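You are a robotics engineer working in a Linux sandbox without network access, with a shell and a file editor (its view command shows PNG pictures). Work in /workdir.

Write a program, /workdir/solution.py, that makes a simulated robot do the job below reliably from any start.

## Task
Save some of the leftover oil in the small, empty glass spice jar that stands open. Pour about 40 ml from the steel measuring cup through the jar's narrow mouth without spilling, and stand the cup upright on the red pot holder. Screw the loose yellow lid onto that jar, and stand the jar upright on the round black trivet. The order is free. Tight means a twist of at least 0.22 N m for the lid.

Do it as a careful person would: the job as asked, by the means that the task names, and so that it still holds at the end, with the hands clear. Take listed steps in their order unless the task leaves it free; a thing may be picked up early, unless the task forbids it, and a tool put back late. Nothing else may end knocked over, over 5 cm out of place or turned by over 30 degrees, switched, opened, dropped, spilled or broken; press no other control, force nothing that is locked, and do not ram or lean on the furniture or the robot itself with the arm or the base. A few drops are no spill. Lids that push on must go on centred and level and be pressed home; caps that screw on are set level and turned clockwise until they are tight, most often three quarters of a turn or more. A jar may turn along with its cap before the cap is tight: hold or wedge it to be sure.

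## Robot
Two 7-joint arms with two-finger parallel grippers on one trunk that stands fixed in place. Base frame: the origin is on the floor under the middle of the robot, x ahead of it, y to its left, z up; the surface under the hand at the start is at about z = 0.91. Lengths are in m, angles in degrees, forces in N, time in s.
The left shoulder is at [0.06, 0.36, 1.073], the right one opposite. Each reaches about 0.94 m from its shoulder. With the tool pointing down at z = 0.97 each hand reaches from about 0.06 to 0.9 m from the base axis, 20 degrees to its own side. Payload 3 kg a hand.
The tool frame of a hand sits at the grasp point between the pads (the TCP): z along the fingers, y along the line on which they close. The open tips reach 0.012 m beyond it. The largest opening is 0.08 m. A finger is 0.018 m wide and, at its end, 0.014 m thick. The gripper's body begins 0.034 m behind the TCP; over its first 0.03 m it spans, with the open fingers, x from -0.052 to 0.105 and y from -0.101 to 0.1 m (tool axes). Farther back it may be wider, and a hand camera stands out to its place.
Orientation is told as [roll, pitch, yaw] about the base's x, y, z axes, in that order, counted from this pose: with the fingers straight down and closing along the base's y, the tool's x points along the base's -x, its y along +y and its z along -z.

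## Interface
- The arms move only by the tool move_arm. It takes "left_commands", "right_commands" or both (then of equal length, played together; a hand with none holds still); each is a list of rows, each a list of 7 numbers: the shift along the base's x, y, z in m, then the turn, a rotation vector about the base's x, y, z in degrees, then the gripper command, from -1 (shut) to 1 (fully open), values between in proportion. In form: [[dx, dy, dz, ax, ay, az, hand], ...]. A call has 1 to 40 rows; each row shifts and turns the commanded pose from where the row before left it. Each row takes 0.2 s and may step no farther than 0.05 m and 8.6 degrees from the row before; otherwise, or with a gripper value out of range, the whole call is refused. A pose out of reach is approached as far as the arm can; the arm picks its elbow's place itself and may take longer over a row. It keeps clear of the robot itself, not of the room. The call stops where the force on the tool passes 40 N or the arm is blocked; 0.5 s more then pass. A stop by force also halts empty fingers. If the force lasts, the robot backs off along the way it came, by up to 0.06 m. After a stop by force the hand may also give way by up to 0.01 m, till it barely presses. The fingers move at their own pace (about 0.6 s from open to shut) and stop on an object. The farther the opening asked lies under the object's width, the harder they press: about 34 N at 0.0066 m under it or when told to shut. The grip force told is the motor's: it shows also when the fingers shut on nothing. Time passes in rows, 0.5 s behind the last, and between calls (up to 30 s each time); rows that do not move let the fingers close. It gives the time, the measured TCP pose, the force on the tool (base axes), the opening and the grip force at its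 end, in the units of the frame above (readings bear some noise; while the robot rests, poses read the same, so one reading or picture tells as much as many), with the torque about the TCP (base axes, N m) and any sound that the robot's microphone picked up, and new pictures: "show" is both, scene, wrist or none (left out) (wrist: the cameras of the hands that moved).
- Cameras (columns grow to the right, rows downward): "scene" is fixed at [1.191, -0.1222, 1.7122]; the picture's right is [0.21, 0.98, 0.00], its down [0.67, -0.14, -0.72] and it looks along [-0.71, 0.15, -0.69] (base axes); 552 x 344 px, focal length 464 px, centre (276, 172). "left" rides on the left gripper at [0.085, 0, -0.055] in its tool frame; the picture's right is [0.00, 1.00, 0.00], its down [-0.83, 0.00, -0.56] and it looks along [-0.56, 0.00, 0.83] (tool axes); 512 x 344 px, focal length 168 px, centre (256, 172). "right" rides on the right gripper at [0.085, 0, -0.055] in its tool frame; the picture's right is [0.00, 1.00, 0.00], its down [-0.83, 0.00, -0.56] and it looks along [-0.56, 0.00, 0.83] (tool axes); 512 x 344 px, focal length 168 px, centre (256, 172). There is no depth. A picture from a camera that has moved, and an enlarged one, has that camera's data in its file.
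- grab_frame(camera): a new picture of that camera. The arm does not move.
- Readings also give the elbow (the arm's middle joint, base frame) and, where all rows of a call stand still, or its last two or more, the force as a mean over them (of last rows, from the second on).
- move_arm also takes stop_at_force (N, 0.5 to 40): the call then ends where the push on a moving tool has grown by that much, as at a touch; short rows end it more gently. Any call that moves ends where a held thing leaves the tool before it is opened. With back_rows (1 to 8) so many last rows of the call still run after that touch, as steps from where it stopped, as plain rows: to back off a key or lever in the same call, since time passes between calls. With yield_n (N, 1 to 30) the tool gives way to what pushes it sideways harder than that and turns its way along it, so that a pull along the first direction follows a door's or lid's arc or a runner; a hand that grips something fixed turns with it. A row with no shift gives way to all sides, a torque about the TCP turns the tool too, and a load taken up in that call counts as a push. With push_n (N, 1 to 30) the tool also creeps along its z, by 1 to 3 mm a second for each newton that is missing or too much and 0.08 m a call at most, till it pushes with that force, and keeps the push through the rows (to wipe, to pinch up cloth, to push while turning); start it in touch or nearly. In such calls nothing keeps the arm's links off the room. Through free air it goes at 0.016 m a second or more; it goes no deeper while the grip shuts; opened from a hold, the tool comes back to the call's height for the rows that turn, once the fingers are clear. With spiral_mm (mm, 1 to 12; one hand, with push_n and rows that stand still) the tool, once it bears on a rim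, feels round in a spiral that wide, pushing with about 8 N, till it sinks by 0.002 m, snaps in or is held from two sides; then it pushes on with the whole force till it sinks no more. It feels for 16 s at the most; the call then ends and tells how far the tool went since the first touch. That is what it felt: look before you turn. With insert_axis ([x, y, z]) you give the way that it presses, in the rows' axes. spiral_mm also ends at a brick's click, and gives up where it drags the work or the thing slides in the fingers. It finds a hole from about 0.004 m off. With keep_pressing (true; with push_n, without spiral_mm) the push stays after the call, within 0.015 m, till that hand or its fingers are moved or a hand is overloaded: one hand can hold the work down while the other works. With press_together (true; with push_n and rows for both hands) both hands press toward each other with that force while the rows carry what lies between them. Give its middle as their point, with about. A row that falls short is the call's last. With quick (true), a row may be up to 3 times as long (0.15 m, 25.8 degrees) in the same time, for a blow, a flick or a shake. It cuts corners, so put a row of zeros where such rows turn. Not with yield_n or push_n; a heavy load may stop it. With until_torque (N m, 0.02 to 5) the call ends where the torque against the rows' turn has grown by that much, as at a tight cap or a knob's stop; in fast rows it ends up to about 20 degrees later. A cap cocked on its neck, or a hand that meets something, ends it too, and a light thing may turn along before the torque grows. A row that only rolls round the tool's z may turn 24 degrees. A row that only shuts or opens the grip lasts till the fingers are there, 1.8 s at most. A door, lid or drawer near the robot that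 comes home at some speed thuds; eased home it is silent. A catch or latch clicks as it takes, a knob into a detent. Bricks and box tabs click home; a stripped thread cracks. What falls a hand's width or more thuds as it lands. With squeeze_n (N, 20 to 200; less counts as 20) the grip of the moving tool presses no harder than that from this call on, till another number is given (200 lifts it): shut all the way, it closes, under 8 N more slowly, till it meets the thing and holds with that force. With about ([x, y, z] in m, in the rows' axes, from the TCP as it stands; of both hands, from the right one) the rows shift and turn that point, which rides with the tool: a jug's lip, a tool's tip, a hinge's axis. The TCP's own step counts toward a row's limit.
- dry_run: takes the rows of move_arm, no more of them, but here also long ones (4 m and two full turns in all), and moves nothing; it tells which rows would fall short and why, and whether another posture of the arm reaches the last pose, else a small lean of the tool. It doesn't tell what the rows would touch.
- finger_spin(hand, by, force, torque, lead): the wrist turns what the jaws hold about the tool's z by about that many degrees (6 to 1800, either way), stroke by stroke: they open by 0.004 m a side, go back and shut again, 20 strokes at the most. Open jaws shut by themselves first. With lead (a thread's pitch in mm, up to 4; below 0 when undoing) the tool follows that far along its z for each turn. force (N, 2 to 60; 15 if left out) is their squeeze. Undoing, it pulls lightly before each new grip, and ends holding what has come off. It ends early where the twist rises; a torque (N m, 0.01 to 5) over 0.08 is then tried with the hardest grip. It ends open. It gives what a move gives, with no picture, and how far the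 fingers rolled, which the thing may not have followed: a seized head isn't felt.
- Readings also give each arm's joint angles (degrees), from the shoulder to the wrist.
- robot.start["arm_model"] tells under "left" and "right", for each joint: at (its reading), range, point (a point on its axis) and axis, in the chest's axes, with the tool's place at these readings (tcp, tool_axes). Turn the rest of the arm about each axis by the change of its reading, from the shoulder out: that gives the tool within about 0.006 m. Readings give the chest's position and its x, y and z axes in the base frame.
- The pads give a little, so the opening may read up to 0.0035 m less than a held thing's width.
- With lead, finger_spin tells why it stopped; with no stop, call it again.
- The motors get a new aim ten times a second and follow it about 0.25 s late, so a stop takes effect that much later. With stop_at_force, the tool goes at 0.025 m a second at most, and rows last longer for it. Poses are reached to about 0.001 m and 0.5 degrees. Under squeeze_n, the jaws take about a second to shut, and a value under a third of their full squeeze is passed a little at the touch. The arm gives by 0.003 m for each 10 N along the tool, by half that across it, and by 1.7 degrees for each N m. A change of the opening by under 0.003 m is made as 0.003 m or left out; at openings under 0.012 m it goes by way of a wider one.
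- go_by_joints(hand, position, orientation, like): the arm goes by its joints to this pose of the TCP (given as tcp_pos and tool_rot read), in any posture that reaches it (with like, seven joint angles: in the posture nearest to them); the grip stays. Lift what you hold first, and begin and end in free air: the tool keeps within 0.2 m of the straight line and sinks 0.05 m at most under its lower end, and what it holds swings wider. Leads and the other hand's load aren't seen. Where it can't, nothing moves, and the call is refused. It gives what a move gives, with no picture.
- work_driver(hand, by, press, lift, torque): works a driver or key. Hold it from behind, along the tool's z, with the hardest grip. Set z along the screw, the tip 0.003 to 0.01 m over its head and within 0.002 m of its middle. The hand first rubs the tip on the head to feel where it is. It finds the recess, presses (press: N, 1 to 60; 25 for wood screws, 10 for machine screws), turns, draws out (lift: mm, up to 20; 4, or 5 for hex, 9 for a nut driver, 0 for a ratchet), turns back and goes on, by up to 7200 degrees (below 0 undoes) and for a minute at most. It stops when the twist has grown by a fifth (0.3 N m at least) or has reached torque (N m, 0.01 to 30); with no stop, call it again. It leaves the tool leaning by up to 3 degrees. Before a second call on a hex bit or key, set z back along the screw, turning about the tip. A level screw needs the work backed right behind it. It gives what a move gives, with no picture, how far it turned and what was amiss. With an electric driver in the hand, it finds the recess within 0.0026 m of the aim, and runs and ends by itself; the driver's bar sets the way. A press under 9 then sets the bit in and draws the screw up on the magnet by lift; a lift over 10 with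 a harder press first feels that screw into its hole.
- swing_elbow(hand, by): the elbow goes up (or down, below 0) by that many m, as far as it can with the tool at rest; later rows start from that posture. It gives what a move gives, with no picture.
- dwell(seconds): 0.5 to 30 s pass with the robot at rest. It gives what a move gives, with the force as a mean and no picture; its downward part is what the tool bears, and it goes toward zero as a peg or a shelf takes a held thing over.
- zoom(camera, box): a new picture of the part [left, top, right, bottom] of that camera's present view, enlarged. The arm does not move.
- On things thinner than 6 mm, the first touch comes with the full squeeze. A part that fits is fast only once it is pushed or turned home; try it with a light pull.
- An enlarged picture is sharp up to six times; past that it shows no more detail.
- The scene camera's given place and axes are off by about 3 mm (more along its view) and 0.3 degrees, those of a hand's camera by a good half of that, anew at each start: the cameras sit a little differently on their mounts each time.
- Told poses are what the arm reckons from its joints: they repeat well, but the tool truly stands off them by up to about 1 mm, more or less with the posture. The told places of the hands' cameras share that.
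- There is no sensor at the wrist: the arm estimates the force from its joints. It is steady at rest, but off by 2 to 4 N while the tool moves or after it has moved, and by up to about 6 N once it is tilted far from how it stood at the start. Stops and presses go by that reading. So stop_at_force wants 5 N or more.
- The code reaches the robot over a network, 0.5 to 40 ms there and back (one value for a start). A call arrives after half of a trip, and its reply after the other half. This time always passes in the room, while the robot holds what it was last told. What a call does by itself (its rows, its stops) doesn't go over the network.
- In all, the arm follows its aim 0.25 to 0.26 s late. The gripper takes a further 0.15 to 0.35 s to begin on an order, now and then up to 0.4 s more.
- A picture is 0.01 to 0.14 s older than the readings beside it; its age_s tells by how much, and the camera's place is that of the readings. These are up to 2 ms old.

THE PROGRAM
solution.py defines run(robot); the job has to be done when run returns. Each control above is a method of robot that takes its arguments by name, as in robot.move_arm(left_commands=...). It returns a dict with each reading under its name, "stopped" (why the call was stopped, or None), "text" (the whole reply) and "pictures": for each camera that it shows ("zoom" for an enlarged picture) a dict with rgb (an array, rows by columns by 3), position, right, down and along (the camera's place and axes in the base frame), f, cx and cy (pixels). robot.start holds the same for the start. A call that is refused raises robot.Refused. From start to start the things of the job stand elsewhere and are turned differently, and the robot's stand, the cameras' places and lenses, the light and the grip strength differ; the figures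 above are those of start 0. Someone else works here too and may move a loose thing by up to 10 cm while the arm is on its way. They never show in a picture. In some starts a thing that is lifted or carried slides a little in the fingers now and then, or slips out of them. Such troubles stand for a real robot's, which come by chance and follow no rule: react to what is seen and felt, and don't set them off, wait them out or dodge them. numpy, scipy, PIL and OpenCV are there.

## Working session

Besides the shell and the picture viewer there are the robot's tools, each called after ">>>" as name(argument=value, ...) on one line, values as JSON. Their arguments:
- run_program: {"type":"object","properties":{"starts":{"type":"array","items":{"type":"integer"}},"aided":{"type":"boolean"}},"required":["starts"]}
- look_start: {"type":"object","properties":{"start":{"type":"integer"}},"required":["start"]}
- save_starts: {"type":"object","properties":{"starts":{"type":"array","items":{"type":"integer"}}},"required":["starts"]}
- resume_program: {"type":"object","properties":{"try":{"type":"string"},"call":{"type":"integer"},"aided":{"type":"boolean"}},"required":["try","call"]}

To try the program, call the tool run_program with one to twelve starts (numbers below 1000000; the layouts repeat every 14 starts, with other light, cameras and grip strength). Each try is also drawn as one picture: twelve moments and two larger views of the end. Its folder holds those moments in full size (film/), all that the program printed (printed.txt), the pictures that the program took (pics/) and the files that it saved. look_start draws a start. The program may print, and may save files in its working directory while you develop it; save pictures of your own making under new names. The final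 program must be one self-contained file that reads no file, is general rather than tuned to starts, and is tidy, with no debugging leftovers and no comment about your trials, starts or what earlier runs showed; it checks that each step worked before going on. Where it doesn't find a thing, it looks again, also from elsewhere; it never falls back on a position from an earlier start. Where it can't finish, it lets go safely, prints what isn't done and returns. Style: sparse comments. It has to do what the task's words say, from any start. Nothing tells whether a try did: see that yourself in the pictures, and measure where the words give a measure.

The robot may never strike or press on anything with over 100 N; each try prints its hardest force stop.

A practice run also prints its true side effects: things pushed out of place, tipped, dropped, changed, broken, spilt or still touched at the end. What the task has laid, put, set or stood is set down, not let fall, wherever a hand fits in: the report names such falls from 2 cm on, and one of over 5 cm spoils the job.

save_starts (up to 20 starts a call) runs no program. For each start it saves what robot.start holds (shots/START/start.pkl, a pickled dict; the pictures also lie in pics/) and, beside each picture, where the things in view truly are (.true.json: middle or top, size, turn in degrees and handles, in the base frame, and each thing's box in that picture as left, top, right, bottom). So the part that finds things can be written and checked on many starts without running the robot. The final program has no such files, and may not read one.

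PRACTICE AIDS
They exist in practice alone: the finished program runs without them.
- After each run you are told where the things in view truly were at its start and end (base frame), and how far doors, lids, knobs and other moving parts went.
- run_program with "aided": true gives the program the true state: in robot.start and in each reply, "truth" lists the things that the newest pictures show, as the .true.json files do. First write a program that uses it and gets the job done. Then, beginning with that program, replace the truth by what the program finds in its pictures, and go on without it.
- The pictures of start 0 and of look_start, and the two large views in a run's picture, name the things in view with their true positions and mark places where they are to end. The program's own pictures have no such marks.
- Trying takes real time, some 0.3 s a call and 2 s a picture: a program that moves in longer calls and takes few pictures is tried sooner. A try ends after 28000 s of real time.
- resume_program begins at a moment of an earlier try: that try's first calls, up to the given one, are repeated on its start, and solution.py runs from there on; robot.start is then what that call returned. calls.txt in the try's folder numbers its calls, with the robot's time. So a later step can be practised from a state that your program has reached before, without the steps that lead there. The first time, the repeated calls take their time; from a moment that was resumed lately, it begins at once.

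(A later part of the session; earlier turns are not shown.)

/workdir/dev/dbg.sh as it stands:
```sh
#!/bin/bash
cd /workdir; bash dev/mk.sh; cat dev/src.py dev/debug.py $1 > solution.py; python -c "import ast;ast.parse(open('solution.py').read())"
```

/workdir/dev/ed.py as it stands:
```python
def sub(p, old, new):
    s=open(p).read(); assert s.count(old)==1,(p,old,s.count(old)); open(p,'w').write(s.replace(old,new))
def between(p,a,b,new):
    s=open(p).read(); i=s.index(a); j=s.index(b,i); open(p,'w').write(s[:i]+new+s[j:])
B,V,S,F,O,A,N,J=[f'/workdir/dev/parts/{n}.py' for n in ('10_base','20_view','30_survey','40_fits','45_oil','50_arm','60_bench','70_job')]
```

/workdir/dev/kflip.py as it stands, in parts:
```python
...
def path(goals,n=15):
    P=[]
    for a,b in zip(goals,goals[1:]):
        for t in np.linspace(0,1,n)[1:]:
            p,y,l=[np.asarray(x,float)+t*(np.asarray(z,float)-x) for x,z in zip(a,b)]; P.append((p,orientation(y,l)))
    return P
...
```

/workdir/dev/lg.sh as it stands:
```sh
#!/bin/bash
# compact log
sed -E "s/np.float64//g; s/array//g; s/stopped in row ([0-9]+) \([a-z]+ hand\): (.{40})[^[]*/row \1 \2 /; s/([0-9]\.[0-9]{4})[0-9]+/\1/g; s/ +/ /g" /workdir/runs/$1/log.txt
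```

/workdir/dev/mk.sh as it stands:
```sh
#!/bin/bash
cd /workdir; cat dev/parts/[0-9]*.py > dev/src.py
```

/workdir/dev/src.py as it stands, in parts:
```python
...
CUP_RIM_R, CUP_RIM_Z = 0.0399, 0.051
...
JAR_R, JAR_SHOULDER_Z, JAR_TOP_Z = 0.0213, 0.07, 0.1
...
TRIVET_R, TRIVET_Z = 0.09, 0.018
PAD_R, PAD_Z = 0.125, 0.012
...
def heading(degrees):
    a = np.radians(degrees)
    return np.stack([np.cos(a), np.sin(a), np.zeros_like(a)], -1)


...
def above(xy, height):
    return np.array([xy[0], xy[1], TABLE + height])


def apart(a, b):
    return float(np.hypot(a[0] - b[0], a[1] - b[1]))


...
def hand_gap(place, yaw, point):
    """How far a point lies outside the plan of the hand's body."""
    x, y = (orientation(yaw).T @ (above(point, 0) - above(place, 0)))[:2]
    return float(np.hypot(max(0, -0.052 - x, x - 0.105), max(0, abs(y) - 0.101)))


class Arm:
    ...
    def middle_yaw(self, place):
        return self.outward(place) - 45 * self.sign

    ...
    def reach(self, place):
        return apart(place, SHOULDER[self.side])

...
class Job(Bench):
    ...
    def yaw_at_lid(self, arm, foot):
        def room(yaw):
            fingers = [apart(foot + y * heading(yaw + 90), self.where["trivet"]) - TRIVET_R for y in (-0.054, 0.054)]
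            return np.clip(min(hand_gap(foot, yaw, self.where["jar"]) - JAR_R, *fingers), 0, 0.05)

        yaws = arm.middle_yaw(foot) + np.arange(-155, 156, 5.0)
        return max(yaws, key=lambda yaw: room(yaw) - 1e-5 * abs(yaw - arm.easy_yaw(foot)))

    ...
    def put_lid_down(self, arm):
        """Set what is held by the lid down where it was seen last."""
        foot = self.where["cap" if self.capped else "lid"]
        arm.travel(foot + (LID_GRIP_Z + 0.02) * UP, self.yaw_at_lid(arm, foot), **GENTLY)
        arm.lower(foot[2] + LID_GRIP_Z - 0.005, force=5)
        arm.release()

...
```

```bash
cd /workdir; cat dev/parts/60_bench.py; cat dev/debug.py; cat dev/p_flip.py dev/p_perturb.py
```

```text
# ---------------------------------------------------------------- finding things

OVERLOOKS = [(0.45, 0.2, 0), (0.52, -0.02, 0), (0.5, 0.3, 40), (0.6, 0.12, -60)]
CLOSE_LOOKS = {  # fit, least quality, the hand's height, the height and radius to be shown
    "jar": (fit_jar, 0.45, 0.2, 0.08, 0.05), "cup": (fit_cup, 0.65, 0.24, CUP_RIM_Z, 0.14),
    "lid": (fit_lid, 0.45, 0.2, LID_Z, 0.05), "cap": (fit_lid, 0.45, 0.17, LID_Z, 0.05)}


class Bench:
    """Both arms, and the foot of each thing where it was seen last. The cap is the lid on the jar."""

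    def __init__(self, robot):
        readings = dict(robot.start)
        self.left, self.right = Arm(robot, "left", readings), Arm(robot, "right", readings)
        self.where = {}
        self.handle_votes = np.zeros(len(BEARINGS))
        self.lid_upside_down = False

    @property
    def handle(self):
        return float(BEARINGS[np.argmax(self.handle_votes)])

    def note_cup(self, view, foot):
        """Glare can hide the handle in one view, so views count together while the cup stays put."""
        kept = 0.7 if apart(foot, self.where["cup"]) < 0.004 else 0
        self.handle_votes = kept * self.handle_votes + handle_scores(view, foot)
        self.where["cup"] = foot

    def foot(self, name, xy):
        height = CAP_Z if name == "cap" else 0
        for support, top in (("pad", PAD_Z), ("trivet", TRIVET_Z)):
            if name in CLOSE_LOOKS and apart(xy, self.where[support]) < 0.085:
                height += top
        return above(xy, height)

    def overlook(self, arm, x, y, yaw):
        arm.travel(np.array([x, y * arm.sign, 1.3]), yaw * arm.sign)

    def survey(self):
        for arm in (self.left, self.right):
            self.overlook(arm, *OVERLOOKS[0])
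        views = [self.left.calibrate(), self.right.calibrate()]
        for name in ("pad", "trivet", "cup", "jar", "lid"):
            self.where[name] = above(candidates(name, views)[0][1], 0)

    def guesses(self, arm, name):
        def likely(views, near, most):
            return [self.foot(name, xy) for score, xy in candidates(name, views, near)[:most] if score > 0]

        last = self.where[name]
        yield last
        yield from likely([arm.look().hide_hand()], last, 1)
        for pair in (OVERLOOKS[:2], OVERLOOKS[2:]):
            views = []
            for spot in pair:
                self.overlook(arm, *spot)
                views.append(arm.look().hide_hand())
            yield from likely(views, last if name == "cap" else None, 3)  # other jars have such a cap too

    def inspect(self, arm, name, guess):
        """A close look at where a thing should be; its foot, or None."""
        if name not in CLOSE_LOOKS:
            arm.hover(guess, 0.26)
            score, xy = candidates(name, [arm.look().hide_hand()], near=guess)[0]
            return above(xy, 0) if score > 0.3 else None
        fit, least, hand_height, height, radius = CLOSE_LOOKS[name]
        for _ in range(2):
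            arm.hover(guess, hand_height, nadir=name != "cup")
            view = arm.look(guess + height * UP, radius)
            quality, foot = fit(view, guess, 0.04)
            if quality > least and apart(foot, guess) < 0.015:
                break
            guess = self.foot(name, foot)
        if quality < least:
            return None
        if name == "cup":
            self.note_cup(view, foot)
        if name == "lid":
            self.lid_upside_down = looks_hollow(view, foot)
        return foot

    def find(self, arm, name):
        (self.right if arm is self.left else self.left).park()
        for guess in self.guesses(arm, name):
            foot = self.inspect(arm, name, guess)
            if foot is not None:
                self.where[name] = foot
                return foot
        raise Trouble(f"the {name} was not found")


# ================= development hooks
import pickle as _pickle, time as _time
from PIL import Image as _Image
_logf = open('log.txt', 'w')
np.set_printoptions(precision=4, suppress=True, linewidth=200)
def log(*a): print(*a, file=_logf, flush=True)
_count = [0]
def keep(view, name, **extra):
    _count[0] += 1
    white = getattr(view, '_white', 160.0)
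    d = dict(rgb=np.uint8(np.clip(np.nan_to_num(view.rgb) * white + .5, 0, 255)), white=white, right=view.axes[0], down=view.axes[1], along=view.axes[2],
             position=view.position, f=view.f, cx=view.centre[0], cy=view.centre[1], **extra)
    _pickle.dump(d, open(f'{_count[0]:03d}_{name}.pkl', 'wb'))
_vi = View.__init__
def _vinit(self, picture, position=None, white=(160.0, 160.0, 160.0)):
    _vi(self, picture, position, white); self._white = np.float32(white)
View.__init__ = _vinit
def true_now(readings):
    T = {}
    for t in readings.get('truth', []):
        if 'centre' not in t: continue
        n = {'measuring cup': 'cup', 'paprika jar': 'jar', 'pot holder': 'pad'}.get(t['name'], t['name'])
        if n == 'lid' and t['centre'][1] < -0.3: continue
        if n in ('cup', 'jar', 'pad', 'lid', 'trivet'): T[n] = t
    return T
import inspect as _inspect
_look = Arm.look
_ARM = {}
def _look_kept(self, point=None, radius=None):
    v = _look(self, point, radius); _ARM[self.side] = self
    name = _inspect.stack()[1].function
    keep(v, f'{self.side[0]}_{name}', point=point, place=self.place, frame=self.frame, mount=self.mount, yaw=self.yaw, truth=true_now(self.readings))
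    log(f'[{_count[0]:03d}] t={self.readings["time"]:.0f} look {self.side} {name} at', self.place, f'yaw {self.yaw:.0f} q', np.int32(self.read('joint angles')), 'elb', self.read('elbow').round(2), {k: t['centre'] + [t['yaw'], t['tilt']] for k, t in true_now(self.readings).items() if k in ('cup', 'jar', 'lid')})
    return v
Arm.look = _look_kept
def _logged(f):
    def g(*a, **k):
        r = f(*a, **k); log('     ', f.__name__, [x for x in a if isinstance(x, (str, float, int))], '->', r); return r
    return g
CLOSE_LOOKS = {k: (_logged(v[0]), *v[1:]) for k, v in CLOSE_LOOKS.items()}
for _n in [n for n in globals() if n.startswith('fit_') and n != 'fit_edges'] + ['candidates', 'looks_hollow']: globals()[_n] = _logged(globals()[_n])
_call = Arm.call
def _call_logged(self, control, **k):
    r = _call(self, control, **k)
    extra = [l for l in r['text'].split('\n') if any(w in l.lower() for w in ('sound', 'heard', 'thud', 'click', 'crack', 'short', 'left the', 'slid'))]
    if r['stopped'] or extra: log('   !!', self.side, control, r['stopped'], extra, self.place, self.read('width'))
    return r
Arm.call = _call_logged
def _traced(cls, n):
    f = getattr(cls, n)
    def g(self, *a, **k):
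        log('>>', n, [x for x in a if isinstance(x, (str, float, int))]); r = f(self, *a, **k)
        if r is not None: log('<<', n, r)
        return r
    setattr(cls, n, g)
for _n in ('find', 'free_spot', 'take_jar', 'make_room', 'take_cup', 'tip', 'pour', 'gauge_jar', 'put_cup_down', 'pad_has_moved', 'stand_cup', 'take_lid', 'see_held_lid',
           'set_lid_on', 'start_thread', 'tighten', 'turn_until_tight', 'stand_jar', 'let_go', 'put_lid_down', 'flip_lid'):
    if hasattr(Job, _n): _traced(Job, _n)
_ti = Trouble.__init__
def _tinit(self, *a):
    log('TROUBLE', *a); _ti(self, *a)
Trouble.__init__ = _tinit
def _motion(n):
    f = getattr(Arm, n)
    def g(self, *a, **k):
        r = f(self, *a, **k)
        log('       .', self.side, n, [round(float(x), 4) for x in a], k, 'at', self.place, f'yaw {self.yaw:.1f} w {float(self.read("width")):.4f} g {float(self.read("gripper_force"))} F', self.read('contact_force'),
            'Tz', self.readings['left_torque'][2], self.readings['right_torque'][2], f't={self.readings["time"]:.0f}')
        return r
    setattr(Arm, n, g)
for _n in ('roll', 'lower', 'open_to'): _motion(_n)
_swing = Arm.swing
def _swing_logged(self, place, yaw):
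    q = np.int32(self.read('joint angles')); _swing(self, place, yaw)
    log('       ~ swing', self.side, q, '->', np.int32(self.read('joint angles')), self.place, f'yaw {self.yaw:.0f} want {yaw:.0f} t={self.readings["time"]:.0f}')
Arm.swing = _swing_logged
_gauge = Job.gauge_jar
def _gauge_logged(self):
    log('IN_JAR by cup', self.in_jar); _gauge(self)
Job.gauge_jar = _gauge_logged
def resumed(robot):
    robot.start['pictures'] = {s: robot.grab_frame(camera=s)['pictures'][s] for s in ('left', 'right')}
    return Job(robot)


def run(robot):
    job = Job(robot); job.survey(); job.in_jar = 40
    for k in range(2):
        try:
            job.find(job.left, 'jar'); job.find(job.left, 'lid'); job.make_room(); job.flip_lid()
        except Trouble as t:
            print('T', t); job.attempt(job.let_go)
        print(k, 'upside down', job.lid_upside_down, job.where['lid'])


# ================= belief perturbations
import os as _os
_rng = np.random.default_rng(int.from_bytes(_os.urandom(4), 'little'))
def _once(method, name, chance):
    f = getattr(Job, method); state = [_rng.random() < chance]
    def g(self, *a, **k):
        if state[0]:
            state[0] = False
            for _ in range(200):
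                new = self.where[name] + _rng.uniform(0.02, 0.1) * heading(_rng.uniform(0, 360))
                size = dict(jar=0.025, cup=0.045, lid=0.02, pad=0.1, trivet=0.09)
                if all(apart(new, self.where[o]) > size[o] + size[name] for o in size if o != name) and 0.38 < new[0] < 0.8 \
                        and (name != 'jar' or method == 'take_jar' or self.suits_jar(new)): break
            log('PERTURB', method, name, self.where[name], '->', new); self.where[name] = new
            if name == 'cup': self.handle_votes = np.roll(self.handle_votes, int(_rng.uniform(-60, 60)))
        return f(self, *a, **k)
    setattr(Job, method, g)
for _m, _n, _c in (('fill_jar', 'jar', .3), ('fill_jar', 'cup', .3), ('take_jar', 'jar', .5), ('take_cup', 'cup', .4), ('pour', 'jar', .4), ('put_cup_down', 'pad', .4),
               ('cap_jar', 'lid', .3), ('take_lid', 'lid', .4), ('set_lid_on', 'jar', .4), ('stand_jar', 'trivet', .4)):
    _once(_m, _n, _c)
_find = Job.find; _trivet = [_rng.random() < 0.4]
def _find_wrong(self, arm, name):
    foot = _find(self, arm, name)
    if name == 'trivet' and _trivet[0]:
        _trivet[0] = False; foot = self.where[name] = foot + _rng.uniform(0.02, 0.1) * heading(_rng.uniform(90, 270)); log('PERTURB found trivet', foot)
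    return foot
Job.find = _find_wrong
```

```bash
cd /workdir; cat -n dev/parts/70_job.py
```

```text
     1	
     2	
     3	# ---------------------------------------------------------------- the job
     4	
     5	class Job(Bench):
     6	    def __init__(self, robot):
     7	        super().__init__(robot)
     8	        self.in_jar = 0.0
     9	        self.capped = False
    10	        self.rim, self.sag = None, np.zeros(3)
    11	        self.tilt, self.pour_yaw, self.aimed = 0.0, 0.0, False
    12	
    13	    # ---- room for the work
    14	
    15	    def cup_grip(self):
    16	        return self.where["cup"] + CUP_GRIP * heading(self.handle) + CUP_GRIP_Z * UP
    17	
    18	    def low_things(self):
    19	        """Discs of (middle, radius, height) for what is in the jar's way."""
    20	        cup = [(self.where["cup"] + along * heading(self.handle), radius, CUP_RIM_Z + PAD_Z)
    21	               for along, radius in ((0, CUP_RIM_R), (0.06, 0.015), (0.085, 0.015), (0.11, 0.018))]
    22	        return cup + [(self.where["trivet"], TRIVET_R, TRIVET_Z), (self.where["pad"], PAD_R, PAD_Z),
    23	                      (self.where["lid"], LID_R, LID_Z)]
    24	
    25	    def suits_jar(self, spot, margin=0.0):
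    26	        """Whether all that is left to do can be done with the jar there."""
    27	        reach = self.right.reach(spot) + margin
    28	        pourable = reach < NEAR_POUR or (reach < FAR_POUR and spot[0] - margin > 0.62)
    29	        clear_of_cup = hand_gap(self.cup_grip(), self.handle, spot) > JAR_R + 0.012 + margin
    30	        return (self.left.reach(spot) + margin < 0.745 and apart(spot, self.where["lid"]) > 0.086 + margin
    31	                and (self.in_jar > LEAST_PORTION or (pourable and clear_of_cup)))
    32	
    33	    def free_spot(self):
    34	        """A good place for the jar, by a short and low way, and how high it has to be lifted for it."""
    35	        middles, radii, heights = map(np.array, zip(*self.low_things()))
    36	        choices = []
    37	        for xy in np.mgrid[0.51:0.72:0.01, -0.15:0.26:0.01].reshape(2, -1).T:
    38	            way = np.linspace(self.where["jar"], above(xy, 0), 40)
    39	            gaps = np.linalg.norm((way[:, None] - middles)[..., :2], axis=-1) - radii - JAR_R
    40	            if gaps[-1].min() > 0.03 and self.suits_jar(way[-1], 0.02):
    41	                lift = 0.018 + heights[gaps.min(0) < 0.012].max(initial=0)
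    42	                choices.append((apart(way[0], xy) + 6 * lift, way[-1], lift))
    43	        require(choices, "there is no room for the jar")
    44	        return min(choices, key=lambda choice: choice[0])[1:]
    45	
    46	    def take_jar(self):
    47	        arm, foot = self.left, self.where["jar"]
    48	        outward = arm.outward(foot)
    49	        slant = np.clip((arm.reach(foot) - 0.72) * 220, 0, 40)
    50	        yaw, lean = outward - 180 if slant else arm.easy_yaw(foot), lean_toward(outward, slant)
    51	        back = -orientation(yaw, lean)[:, 2]
    52	        arm.travel(foot + NECK_GRIP_Z * UP + 0.09 * back, yaw, lean)
    53	        for distance in (0.04, 0.0):
    54	            quality, foot = fit_jar(arm.look(foot + 0.085 * UP, 0.05), foot)
    55	            require(quality > 0.45, "the jar is not where it was")
    56	            reply = arm.go(foot + NECK_GRIP_Z * UP + distance * back, yaw, lean, step=0.005, stop_at_force=7)
    57	            require(not reply["stopped"], "the hand met something on its way to the jar")
    58	        arm.open_to(0)
    59	        require(arm.holds(NECK_WIDTH), "the jar was not gripped")
    60	
    61	    def make_room(self):
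    62	        """Move the jar, if it stands badly for the work."""
    63	        arm = self.left
    64	        if self.suits_jar(self.where["jar"]):
    65	            return
    66	        self.find(arm, "jar")
    67	        spot, lift = self.free_spot()
    68	        self.take_jar()
    69	        arm.shift((TABLE + NECK_GRIP_Z + lift - arm.place[2]) * UP, step=0.003)
    70	        if arm.holds(NECK_WIDTH):
    71	            arm.go(spot + (NECK_GRIP_Z + lift) * UP, lean=arm.lean, step=0.008, stop_at_force=10)
    72	        self.where["jar"] = above(arm.place, 0)
    73	        arm.lower(TABLE + NECK_GRIP_Z - 0.004, force=5)
    74	        arm.release()
    75	        require(self.suits_jar(self.find(arm, "jar")), "the jar stands badly for the work")
    76	
    77	    # ---- cup and oil
    78	
    79	    def take_cup(self):
    80	        arm = self.right
    81	        self.left.park()
    82	        arm.open_to(0.05)
    83	        middle = arm.middle_yaw(self.cup_grip())
    84	        yaw = middle + wrap(self.handle - middle)
    85	        arm.travel(above(self.cup_grip(), CLEAR_HEIGHT), yaw)
    86	        for height in (0.036, 0.0):
    87	            view = arm.look(self.cup_grip(), 0.12)
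    88	            quality, foot = fit_cup(view, self.where["cup"], 0.03)
    89	            require(quality > 0.65, "the cup is not where it was")
    90	            self.note_cup(view, foot)
    91	            require(abs(wrap(self.handle - yaw)) < 20 and self.suits_jar(self.where["jar"]), "the cup has moved")
    92	            yaw += wrap(self.handle - yaw)
    93	            arm.move(above(self.cup_grip(), arm.place[2] - TABLE), yaw)
    94	            require(arm.lower(self.cup_grip()[2] + height), "the hand met something on its way to the cup")
    95	        quality, foot = fit_cup(arm.look(), self.where["cup"], 0.01)
    96	        require(quality > 0.6 and apart(foot, self.where["cup"]) < 0.005, "the cup has moved")
    97	        arm.open_to(0)
    98	        require(arm.holds(HANDLE_WIDTH), "the cup's handle was not gripped")
    99	        self.rim, self.sag = arm.frame.T @ (foot + CUP_RIM_Z * UP - arm.place), np.zeros(3)
   100	        arm.rise(0.2, **GENTLY)
   101	        self.see_held_cup()
   102	
   103	    def see_held_cup(self):
   104	        arm = self.right
   105	        view = arm.look()
   106	        require(arm.holds(HANDLE_WIDTH), "the cup slipped out of the hand")
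   107	        quality, rim, sag = fit_held_cup(view, arm.place, arm.frame)
   108	        require(quality > 0.55, "the cup does not sit well in the hand")
   109	        self.rim, self.sag = rim, sag
   110	        return view
   111	
   112	    def pour_pose(self, tilt):
   113	        """The tool's pose that tilts the cup sideways; once the jar is in sight, with the lip just over its mouth."""
   114	        jar, behind = self.where["jar"], self.pour_yaw + 90
   115	        axes = orientation(self.pour_yaw, lean_toward(behind, tilt))
   116	        frame = axes @ turn(self.sag, -1)
   117	        gap = 0.005 + 0.014 / np.tan(np.radians(max(tilt, 8.5) if self.aimed else 8.5))
   118	        drawn_in = 0.002 * max(0, SIGHT_TILT - tilt) * heading(self.right.outward(jar))
   119	        lip = jar + (JAR_TOP_Z + gap) * UP + 0.0045 * heading(behind) + 0.001 * heading(self.pour_yaw) - drawn_in
   120	        return lip + (CUP_MOUTH_R + 0.001) * axes[:, 1] - frame @ self.rim, frame
   121	
   122	    def tip(self, tilt, pace):
   123	        tilts = np.linspace(self.tilt, tilt, int(np.ceil(abs(tilt - self.tilt) / pace)) + 1)
   124	        reply = self.right.follow([self.pour_pose(each) for each in tilts])
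   125	        self.tilt = tilt
   126	        miss = np.linalg.norm(self.right.place - self.pour_pose(tilt)[0])
   127	        require(not reply["stopped"] and miss < (0.004 if self.aimed else 0.015), "the cup cannot be held over the jar")
   128	
   129	    def watch_pour(self):
   130	        """Correct the aim; the oil in the cup, or None if it cannot be made out."""
   131	        arm = self.right
   132	        view = self.see_held_cup()
   133	        middle, axes = arm.place + arm.frame @ self.rim, arm.frame @ turn(self.sag, 1)
   134	        quality, volume = fit_cup_oil(view, middle, axes)
   135	        if self.tilt > SIGHT_TILT:
   136	            seen, foot = fit_jar(view.hide(middle + (CUP_RIM_R + 0.002) * RING @ axes.T), self.where["jar"])
   137	            require(seen > 0.5, "the jar is not under the cup")
   138	            self.where["jar"], self.aimed = foot, True
   139	        return volume if quality > 0.22 else None
   140	
   141	    def pour(self):
   142	        """Measure the oil while it nears the lip, then tilt slowly to where the right rest stays in the cup."""
   143	        arm, jar, before = self.right, self.where["jar"], self.in_jar
   144	        self.tilt, self.aimed = 0.0, False
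   145	        self.pour_yaw = arm.outward(jar) + (-30 if arm.reach(jar) < NEAR_POUR else 180)
   146	        arm.travel(self.pour_pose(0)[0], arm.easy_yaw(jar), **GENTLY)
   147	        arm.move(yaw=self.pour_yaw, **GENTLY)
   148	        self.see_held_cup()
   149	        try:
   150	            volumes, brim = [], 46.0
   151	            while self.tilt < brim - 0.5:
   152	                self.tip(min(max(self.tilt + 7, 11), brim), 1.5)
   153	                volume = self.watch_pour()
   154	                if volume is not None:
   155	                    volumes.append(volume)
   156	                    brim = tilt_keeping(np.median(volumes[-3:])) - 3
   157	            require(volumes, "no oil was seen in the cup")
   158	            require(self.aimed, "the cup is too full to be aimed")
   159	            full = np.median(volumes[-3:])
   160	            last = tilt_keeping(full - (PORTION - before))
   161	            for tilt in np.linspace(self.tilt, last, int(np.ceil((last - self.tilt) / 1.8)) + 1)[1:]:
   162	                self.in_jar = before + max(0, full - oil_kept(tilt))
   163	                self.tip(tilt, 0.05)
   164	                self.watch_pour()
   165	            arm.call("dwell", seconds=3)
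   166	        finally:
   167	            self.level_cup()
   168	
   169	    def level_cup(self):
   170	        arm = self.right
   171	        reached = min(self.tilt, float(np.linalg.norm(arm.lean)))
   172	        arm.follow([self.pour_pose(tilt) for tilt in np.r_[np.arange(reached, 0, -1.0), 0]])
   173	
   174	    def gauge_jar(self):
   175	        arm = self.left
   176	        foot = self.find(arm, "jar")
   177	        require(arm.lower(foot[2] + 0.1), "the hand met something beside the jar")
   178	        quality, volume = fit_jar_oil(arm.look(foot + 0.05 * UP, 0.03), foot)
   179	        if quality > 0.5 and volume < self.in_jar - 5:
   180	            self.in_jar = volume
   181	
   182	    def pad_has_moved(self):
   183	        """The cup hides the pot holder from the hand that carries it, so the other hand looks."""
   184	        self.overlook(self.left, *OVERLOOKS[-1])
   185	        score, xy = candidates("pad", [self.left.look().hide_hand()], near=self.where["pad"])[0]
   186	        moved = score > 0.4 and apart(xy, self.where["pad"]) > 0.03
   187	        if moved:
   188	            self.where["pad"] = above(xy, 0)
   189	        return moved
   190	
   191	    def put_cup_down(self):
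   192	        arm = self.right
   193	
   194	        def foot():
   195	            return above(self.where["pad"] - 0.015 * heading(REST_YAW), PAD_Z)
   196	
   197	        def pose(height):
   198	            lean = -orientation(REST_YAW) @ self.sag
   199	            return foot() + (CUP_RIM_Z + height) * UP - orientation(REST_YAW, lean) @ self.rim, REST_YAW, lean
   200	
   201	        arm.travel(*pose(0.12), **GENTLY)
   202	        if self.pad_has_moved():
   203	            arm.travel(*pose(0.12), **GENTLY)
   204	        self.where["cup"] = foot()
   205	        self.handle_votes[:] = 0
   206	        for height, step in ((0.025, 0.005), (-0.001, 0.003)):
   207	            with suppress(Trouble):
   208	                self.see_held_cup()
   209	            arm.go(*pose(height), step=step, swing=1.5, stop_at_force=6)
   210	        arm.release()
   211	
   212	    def fill_jar(self):
   213	        if self.in_jar < LEAST_PORTION:
   214	            self.find(self.left, "jar")
   215	            self.find(self.right, "cup")
   216	            self.make_room()
   217	            self.take_cup()
   218	            self.pour()
   219	            self.put_cup_down()
   220	        self.gauge_jar()
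   221	        require(self.in_jar > LEAST_PORTION, "there is too little oil in the jar")
   222	
   223	    def cup_is_on_pad(self):
   224	        pad = self.find(self.right, "pad")
   225	        return apart(self.find(self.right, "cup"), pad) < 0.055
   226	
   227	    def stand_cup(self):
   228	        if not self.cup_is_on_pad():
   229	            self.make_room()
   230	            self.take_cup()
   231	            self.put_cup_down()
   232	            require(self.cup_is_on_pad(), "the cup is not on the pot holder")
   233	
   234	    # ---- lid and jar
   235	
   236	    def yaw_at_lid(self, arm, foot):
   237	        def room(yaw):
   238	            fingers = [apart(foot + y * heading(yaw + 90), self.where["trivet"]) - TRIVET_R for y in (-0.054, 0.054)]
   239	            return np.clip(min(hand_gap(foot, yaw, self.where["jar"]) - JAR_R, *fingers), 0, 0.05)
   240	
   241	        yaws = arm.middle_yaw(foot) + np.arange(-155, 156, 5.0)
   242	        return max(yaws, key=lambda yaw: room(yaw) - 1e-5 * abs(yaw - arm.easy_yaw(foot)))
   243	
   244	    def take_lid(self, name):
   245	        arm, foot = self.left, self.where[name]
   246	        arm.travel(foot + (LID_GRIP_Z + 0.1) * UP, self.yaw_at_lid(arm, foot))
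   247	        for height in (0.035, 0.0):
   248	            quality, foot = fit_lid(arm.look(foot + LID_Z * UP, 0.05), foot)
   249	            require(quality > 0.45, "the lid is not where it was")
   250	            self.where[name] = foot
   251	            arm.move(above(foot, arm.place[2] - TABLE))
   252	            require(arm.lower(foot[2] + LID_GRIP_Z + height), "the hand met something on its way to the lid")
   253	        arm.open_to(0)
   254	        require(arm.holds(LID_WIDTH), "the lid was not gripped")
   255	
   256	    def see_held_lid(self):
   257	        """The foot of the lid, in the tool's frame."""
   258	        arm = self.left
   259	        foot = arm.place - LID_GRIP_Z * UP
   260	        view = arm.look(foot + LID_Z / 2 * UP, 0.04)
   261	        require(arm.holds(LID_WIDTH), "the lid slipped out of the hand")
   262	        quality, foot = fit_lid(view, foot, 0.01, axes=arm.frame.T[[0, 2]])
   263	        require(quality > 0.45, "the lid does not sit well in the hand")
   264	        return arm.frame.T @ (foot - arm.place)
   265	
   266	    def put_lid_down(self, arm):
   267	        """Set what is held by the lid down where it was seen last."""
   268	        foot = self.where["cap" if self.capped else "lid"]
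   269	        arm.travel(foot + (LID_GRIP_Z + 0.02) * UP, self.yaw_at_lid(arm, foot), **GENTLY)
   270	        arm.lower(foot[2] + LID_GRIP_Z - 0.005, force=5)
   271	        arm.release()
   272	
   273	    def flip_lid(self):
   274	        """Handed over from tips to tips, the lid changes ends; it is set down where there is most room."""
   275	        left, right = self.left, self.right
   276	        self.take_lid("lid")
   277	        left.travel(HANDOVER, 0, **GENTLY)
   278	        grip = self.see_held_lid() - [0, 0, LID_Z - LID_GRIP_Z]
   279	        left.move(lean=lean_toward(-90, 90))
   280	        ways = {left: side_way(HANDOVER, -90, 0), right: side_way(left.place + left.frame @ grip, 90, 90)}
   281	        right.travel(*ways[right][0])
   282	        try:
   283	            right.approach(ways[right])
   284	            right.open_to(0)
   285	        finally:
   286	            empty = left if right.holds(LID_WIDTH) else right
   287	            empty.withdraw(ways[empty])
   288	        require(empty is left, "the lid was not handed over")
   289	        left.park()
   290	        right.move()
   291	        spots = [above(xy, 0) for xy in np.mgrid[0.5:0.63:0.01, -0.04:0.17:0.01].reshape(2, -1).T if right.reach(xy) < 0.71]
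   292	        radii = {"jar": 0.04, "trivet": TRIVET_R, "pad": PAD_R + 0.04}
   293	        self.where["lid"] = max(spots, key=lambda spot: min(apart(spot, self.where[n]) - r for n, r in radii.items()))
   294	        self.put_lid_down(right)
   295	        self.find(left, "lid")
   296	        require(not self.lid_upside_down, "the lid lies upside down")
   297	
   298	    def set_lid_on(self):
   299	        """The fit is close, so the lid is tilted, hooked against the neck with its low edge, and then levelled."""
   300	        arm, jar = self.left, self.where["jar"]
   301	        yaw = arm.outward(jar) + 65
   302	        arm.travel(jar + (JAR_TOP_Z + 0.025 + LID_GRIP_Z) * UP, yaw)
   303	        held = self.see_held_lid()
   304	        view = arm.look(jar + 0.08 * UP, 0.05)
   305	        view.hide(arm.place + arm.frame @ held + (LID_R + 0.002) * RING + np.array([-0.001, LID_Z])[:, None, None] * UP)
   306	        quality, jar = fit_jar(view, jar)
   307	        require(quality > 0.4, "the jar is not under the lid")
   308	        self.where["jar"] = jar
   309	
   310	        def pose(outside, depth, tilt):
   311	            lean = lean_toward(yaw + 180, tilt)
   312	            edge = jar + (NECK_R + outside) * heading(yaw) + (JAR_TOP_Z - depth) * UP
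   313	            return edge - orientation(yaw, lean) @ (held - [NECK_R + 0.0004, 0, 0]), yaw, lean
   314	
   315	        arm.move(*pose(0.004, -0.004, 15))
   316	        for stage in ((0.004, 0.0033, 15), (-0.002, 0.0033, 15), (-0.002, 0.0033, 0), (0, 0.006, 0)):
   317	            if arm.go(*pose(*stage), step=0.001, swing=1.5, stop_at_force=7)["stopped"]:
   318	                arm.shift(0.02 * UP)
   319	                raise Trouble("the lid does not go over the jar's neck")
   320	        seat = jar[2] + CAP_Z + held[2]
   321	        require(not arm.lower(seat - 0.004, force=5) and arm.place[2] < seat + 0.005, "the lid does not seat")
   322	
   323	    def start_thread(self):
   324	        """Pressed down, the jar stays put while the lid is turned on far enough to carry it."""
   325	        arm = self.left
   326	        arm.play([[0, 0, 0, 0, 0, 0, arm.grip]] * 5, push_n=10)
   327	        loose = arm.place[2]
   328	        for _ in range(3):
   329	            arm.roll(-240, 8, push_n=10)
   330	            if arm.place[2] < loose - 0.001:
   331	                self.capped = True
   332	                self.where["cap"] = above(arm.place, self.where["jar"][2] - TABLE + CAP_Z)
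   333	                return
   334	            arm.open_to(0.055)
   335	            arm.roll(240, 16)
   336	            arm.open_to(0)
   337	        raise Trouble("the lid does not take the thread")
   338	
   339	    def twist(self):
   340	        return (self.left.read("torque")[2] - self.right.read("torque")[2]) / 2
   341	
   342	    def tighten(self):
   343	        """The right hand holds the jar's body from the side, below the left hand."""
   344	        left, right = self.left, self.right
   345	        first_yaw = VICE_YAW - 90
   346	        left.travel(VICE, first_yaw, **GENTLY)
   347	        body = left.place + left.frame @ self.see_held_lid() + (BODY_GRIP_Z - CAP_Z) * UP
   348	        way = side_way(body, VICE_YAW, VICE_YAW)
   349	        right.travel(*way[0])
   350	        try:
   351	            right.approach(way)
   352	            for _ in range(3):
   353	                right.open_to(0)
   354	                require(right.holds(BODY_WIDTH), "the jar's body was not gripped")
   355	                if self.turn_until_tight(32):
   356	                    return
   357	                right.open_to(0.08)
   358	                left.roll(first_yaw - left.yaw, 8)
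   359	            raise Trouble("the lid does not get tight")
   360	        finally:
   361	            right.withdraw(way)
   362	
   363	    def turn_until_tight(self, steps):
   364	        """A light grip slips at about twice the twist needed; the readings are rough, so their excess is summed."""
   365	        slack, excess = self.twist(), 0.0
   366	        for _ in range(steps):
   367	            self.left.roll(-6, 2, squeeze_n=20)
   368	            excess = max(0, excess + self.twist() - slack - TWIST)
   369	            if excess > 2:
   370	                break
   371	        self.left.shift(np.zeros(3), squeeze_n=200)
   372	        require(self.left.holds(LID_WIDTH), "the lid slipped out of the hand")
   373	        return excess > 2
   374	
   375	    def cap_jar(self):
   376	        if self.capped:
   377	            self.find(self.left, "cap")
   378	            self.take_lid("cap")
   379	        else:
   380	            self.find(self.left, "jar")
   381	            self.find(self.left, "lid")
   382	            self.make_room()
   383	            if self.lid_upside_down:
   384	                self.flip_lid()
   385	            self.take_lid("lid")
   386	            self.set_lid_on()
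   387	            self.start_thread()
   388	        self.tighten()
   389	
   390	    def jar_is_on_trivet(self):
   391	        trivet = self.find(self.left, "trivet")
   392	        return apart(self.find(self.left, "cap"), trivet) < 0.045
   393	
   394	    def stand_jar(self):
   395	        arm = self.left
   396	        if not arm.holds(LID_WIDTH):
   397	            if self.jar_is_on_trivet():
   398	                return
   399	            self.take_lid("cap")
   400	        trivet = self.find(arm, "trivet")
   401	        spot = trivet - np.clip(arm.reach(trivet) - 0.73, 0, 0.035) * heading(arm.outward(trivet))
   402	        arm.travel(spot + (TRIVET_Z + CAP_Z + LID_GRIP_Z + 0.03) * UP, arm.yaw, **GENTLY)
   403	        score, xy = candidates("trivet", [arm.look().hide_hand()], near=trivet)[0]
   404	        require(score > 0.3 and apart(xy, trivet) < 0.015, "the trivet has moved")
   405	        rest = TABLE + TRIVET_Z + CAP_Z + self.see_held_lid()[2]
   406	        require(not arm.lower(rest - 0.005, force=5), "the trivet is not under the jar")
   407	        self.where["cap"] = above(arm.place, TRIVET_Z + CAP_Z)
   408	        arm.release()
   409	        require(self.jar_is_on_trivet(), "the jar is not on the trivet")
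   410	
   411	    # ---- trouble
   412	
   413	    def let_go(self):
   414	        if self.right.holds(HANDLE_WIDTH):
   415	            self.put_cup_down()
   416	        for arm in (self.right, self.left):
   417	            if arm.holds(LID_WIDTH):
   418	                self.put_lid_down(arm)
   419	            arm.release()
   420	            arm.park()
   421	
   422	    def attempt(self, step):
   423	        for count in range(8):
   424	            try:
   425	                if count:
   426	                    self.let_go()
   427	                step()
   428	                return True
   429	            except Trouble as trouble:
   430	                print(f"Trouble: {trouble}.")
   431	        return False
   432	
   433	
   434	def run(robot):
   435	    job = Job(robot)
   436	    steps = [("looking over the counter", job.survey), ("pouring the oil", job.fill_jar),
   437	             ("standing the cup on the pot holder", job.stand_cup), ("screwing the lid on", job.cap_jar),
   438	             ("standing the jar on the trivet", job.stand_jar), ("the last check of the cup", job.stand_cup)]
   439	    while steps and job.attempt(steps[0][1]):
   440	        del steps[0]
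   441	    job.attempt(job.let_go)
   442	    print("Not done: " + ", ".join(name for name, _ in steps) + "." if steps else "Done.")
```

```bash
cd /workdir; ls runs | tail -30; for s in 14 17 15; do d=$(ls runs | grep "^035.*start${s}\$"); echo "=== $d"; bash dev/lg.sh $d | grep -nE "TROUBLE|!!|>> (flip|take_lid|put_lid)|lower|look left take_lid" | cut -c1-330 | head -24; done
```

```text
031_start39
032_start28
032_start29
032_start30
032_start31
032_start32
032_start33
032_start35
032_start36
033_start200
033_start201
033_start202
033_start203
033_start204
033_start205
033_start206
033_start207
033_start208
033_start209
033_start210
033_start211
034_start207
035_start14
035_start15
035_start16
035_start17
035_start18
035_start22
035_start23
035_start27
=== 035_start14
18:>> flip_lid []
19:>> take_lid ['lid']
20:[003] t=23 look left take_lid at [0.5192 0.1188 1.0246] yaw -198 q [ 26 -2 1 128 0 53 -170] elb [0.12 0.33 1.39] {'cup': [0.466, -0.008, 0.936, -79.0, 0], 'jar': [0.683, 0.045, 0.96, 35.0, 0], 'lid': [0.52, 0.12, 0.919, 90.0, 0]}
22: . left lower [0.9595] {} at [0.52 0.1196 0.9592] yaw -197.7 w 0.0800 g 0.1 F [-0.6 -0.5 0.8] Tz -0.19 -0.09 t=27
23:[004] t=28 look left take_lid at [0.5199 0.1196 0.9593] yaw -198 q [ 26 3 1 131 0 44 -170] elb [0.15 0.31 1.38] {'cup': [0.466, -0.008, 0.936, -79.0, 0], 'jar': [0.683, 0.045, 0.96, 35.0, 0], 'lid': [0.52, 0.12, 0.919, 90.0, 0]}
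25: !! left move_arm row 7 the force on the tool changed by as much [] [0.5199 0.1194 0.9278] 0.08
26: . left lower [0.9245] {} at [0.5199 0.1194 0.9278] yaw -197.7 w 0.0800 g 0.1 F [-0.5 0.2 0.3] Tz -0.07 -0.11 t=31
27:TROUBLE the hand met something on its way to the lid
43:>> flip_lid []
44:>> take_lid ['lid']
45:[007] t=50 look left take_lid at [0.5192 0.1195 1.025 ] yaw -197 q [ 24 -2 2 128 0 53 -169] elb [0.12 0.33 1.39] {'cup': [0.466, -0.008, 0.936, -79.0, 0], 'jar': [0.683, 0.045, 0.96, 35.0, 0], 'lid': [0.52, 0.12, 0.919, 90.0, 0]}
47: . left lower [0.9595] {} at [0.5201 0.1194 0.9594] yaw -197.4 w 0.0800 g 0.1 F [-0.6 0.4 1.3] Tz -0.1 -0.16 t=54
48:[008] t=55 look left take_lid at [0.5201 0.1194 0.9597] yaw -198 q [ 24 3 2 131 0 44 -169] elb [0.15 0.31 1.38] {'cup': [0.466, -0.008, 0.936, -79.0, 0], 'jar': [0.683, 0.045, 0.96, 35.0, 0], 'lid': [0.52, 0.12, 0.919, 90.0, 0]}
50: !! left move_arm row 8 the force on the tool changed by as much [] [0.5204 0.1193 0.9279] 0.08
51: . left lower [0.9245] {} at [0.5204 0.1193 0.9279] yaw -197.5 w 0.0800 g 0.1 F [0.5 0.9 2.2] Tz 0.0 -0.16 t=58
52:TROUBLE the hand met something on its way to the lid
=== 035_start17
17:>> flip_lid []
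18:>> take_lid ['lid']
19:[003] t=24 look left take_lid at [0.4694 0.1204 1.0254] yaw -200 q [ 23 -9 6 136 0 52 -170] elb [0.08 0.34 1.4 ] {'cup': [0.406, 0.008, 0.936, 162.0, 0], 'jar': [0.386, 0.151, 0.96, 133.0, 0], 'lid': [0.47, 0.12, 0.919, 90.0, 0]}
21: . left lower [0.9595] {} at [0.4701 0.12 0.9589] yaw -200.2 w 0.0800 g 0.0 F [-0.1 0.1 3.3] Tz 0.11 0.13 t=28
22:[004] t=29 look left take_lid at [0.4701 0.12 0.959 ] yaw -200 q [ 23 -2 6 140 0 42 -170] elb [0.12 0.32 1.39] {'cup': [0.406, 0.008, 0.936, 162.0, 0], 'jar': [0.386, 0.151, 0.96, 133.0, 0], 'lid': [0.47, 0.12, 0.919, 90.0, 0]}
24: !! left move_arm row 7 the force on the tool changed by as much [] [0.4704 0.1197 0.927 ] 0.08
25: . left lower [0.9245] {} at [0.4704 0.1197 0.927 ] yaw -200.2 w 0.0800 g 0.1 F [0. 0.7 2.5] Tz 0.07 0.13 t=32
26:TROUBLE the hand met something on its way to the lid
42:>> flip_lid []
43:>> take_lid ['lid']
44:[007] t=53 look left take_lid at [0.4698 0.1196 1.0247] yaw -200 q [ 45 -9 -14 136 -3 52 -167] elb [0.09 0.36 1.4 ] {'cup': [0.406, 0.008, 0.936, 162.0, 0], 'jar': [0.386, 0.151, 0.96, 133.0, 0], 'lid': [0.47, 0.12, 0.919, 90.0, 0]}
46: . left lower [0.9595] {} at [0.4704 0.1203 0.9598] yaw -199.9 w 0.0800 g 0.1 F [-0.3 -0.7 2.1] Tz 0.06 -0.02 t=57
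47:[008] t=58 look left take_lid at [0.4703 0.1202 0.9596] yaw -200 q [ 44 -2 -14 140 -1 43 -168] elb [0.12 0.33 1.39] {'cup': [0.406, 0.008, 0.936, 162.0, 0], 'jar': [0.386, 0.151, 0.96, 133.0, 0], 'lid': [0.47, 0.12, 0.919, 90.0, 0]}
49: !! left move_arm row 8 the force on the tool changed by as much [] [0.4702 0.1196 0.9275] 0.08
50: . left lower [0.9245] {} at [0.4702 0.1196 0.9275] yaw -199.9 w 0.0800 g 0.1 F [-0.4 0.4 3.3] Tz -0.01 -0.04 t=61
51:TROUBLE the hand met something on its way to the lid
=== 035_start15
18:>> flip_lid []
19:>> take_lid ['lid']
20:[003] t=21 look left take_lid at [0.5195 0.1205 1.0245] yaw 82 q [ 23 -2 3 128 0 53 109] elb [0.12 0.33 1.39] {'cup': [0.679, -0.052, 0.936, 1.0, 0], 'jar': [0.525, 0.224, 0.96, -126.0, 0], 'lid': [0.52, 0.12, 0.919, 90.0, 0]}
22: . left lower [0.9595] {} at [0.5201 0.1195 0.9601] yaw 82.0 w 0.0800 g 0.0 F [-1.1 -0.1 -0.3] Tz 0.02 0.0 t=25
23:[004] t=26 look left take_lid at [0.52 0.1195 0.9603] yaw 82 q [ 23 3 4 131 0 45 110] elb [0.15 0.31 1.38] {'cup': [0.679, -0.052, 0.936, 1.0, 0], 'jar': [0.525, 0.224, 0.96, -126.0, 0], 'lid': [0.52, 0.12, 0.919, 90.0, 0]}
25: . left lower [0.9245] {} at [0.5203 0.12 0.9239] yaw 82.0 w 0.0800 g 0.0 F [ 0.2 -1.1 0. ] Tz 0.08 -0.04 t=29
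35:>> put_lid_down []
36: !! right move_arm row 6 the force on the tool changed by as much [] [0.6206 0.0399 0.9248] 0.0382
37: . right lower [0.9195] {'force': 5} at [0.6206 0.0399 0.9248] yaw 90.5 w 0.0382 g 25.3 F [-1.5 -0.3 1.4] Tz -0.07 0.13 t=78
46:TROUBLE the lid lies upside down
62:>> flip_lid []
63:>> take_lid ['lid']
64:[009] t=112 look left take_lid at [0.6207 0.0395 1.0241] yaw -190 q [ 30 19 0 100 0 60 -159] elb [0.22 0.27 1.34] {'cup': [0.679, -0.052, 0.936, 1.0, 0], 'jar': [0.525, 0.224, 0.96, -126.0, 0], 'lid': [0.62, 0.04, 0.919, -7.0, 180]}
66: . left lower [0.9595] {} at [0.6188 0.0397 0.9595] yaw -189.6 w 0.0800 g 0.0 F [ 0.2 -1.4 -0.4] Tz 0.09 0.02 t=116
67:[010] t=117 look left take_lid at [0.6188 0.0397 0.9599] yaw -190 q [ 29 23 0 103 0 53 -159] elb [0.23 0.26 1.33] {'cup': [0.679, -0.052, 0.936, 1.0, 0], 'jar': [0.525, 0.224, 0.96, -126.0, 0], 'lid': [0.62, 0.04, 0.919, -7.0, 180]}
69: !! left move_arm row 4 the force on the tool changed by as much [] [0.6178 0.0397 0.9486] 0.08
70: . left lower [0.9245] {} at [0.6178 0.0397 0.9486] yaw -189.6 w 0.0800 g 0.1 F [ 1. -0.7 -0.3] Tz 0.1 0.2 t=119
71:TROUBLE the hand met something on its way to the lid
```

```bash
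cd /workdir; cp -r dev/parts dev/bak/parts_v2; python - <<'E'
import sys; sys.path.insert(0,'dev')
from ed import *
between(J,'    def yaw_at_lid','        yaws = arm.middle_yaw(foot)','''    def yaw_at_lid(self, arm, foot):
        def room(yaw):
            fingers = [apart(foot + y * heading(yaw + 90), self.where["trivet"]) - TRIVET_R for y in (-0.054, 0.054)]
            body = [hand_gap(foot, yaw, self.where[name]) - r for name, r in (("jar", JAR_R), ("cup", CUP_RIM_R))]
            return np.clip(min(*fingers, *body), 0, 0.05)

''')
between(J,'        spots = [above(xy, 0) for xy in np.mgrid[0.5:0.63','        self.put_lid_down(right)','''        self.where["lid"] = self.roomiest_spot()
''')
sub(J,'''    def flip_lid(self):
        """Handed over from tips to tips, the lid changes ends; it is set down where there is most room."""
''','''    def roomiest_spot(self):
        """The place that both hands reach with the most room around it."""
        radii = {"jar": 0.04, "cup": 0.06, "trivet": TRIVET_R, "pad": PAD_R}
        spots = [xy for xy in np.mgrid[0.5:0.63:0.01, -0.04:0.17:0.01].reshape(2, -1).T if self.right.reach(xy) < 0.71]
        return above(max(spots, key=lambda xy: min(apart(xy, self.where[name]) - r for name, r in radii.items())), 0)

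    def flip_lid(self):
        """Handed over from tips to tips, the lid changes ends."""
''')
E
bash dev/dbg.sh; awk 'length>120{print FILENAME": "FNR": "length}' dev/src.py; python -m pyflakes dev/src.py 2>&1 | head; python -m pycodestyle --max-line-length=120 dev/src.py 2>&1 | head; wc dev/src.py
```

```text
python3.13: No module named pyflakes
python3.13: No module named pycodestyle
 1247  6470 56221 dev/src.py
```

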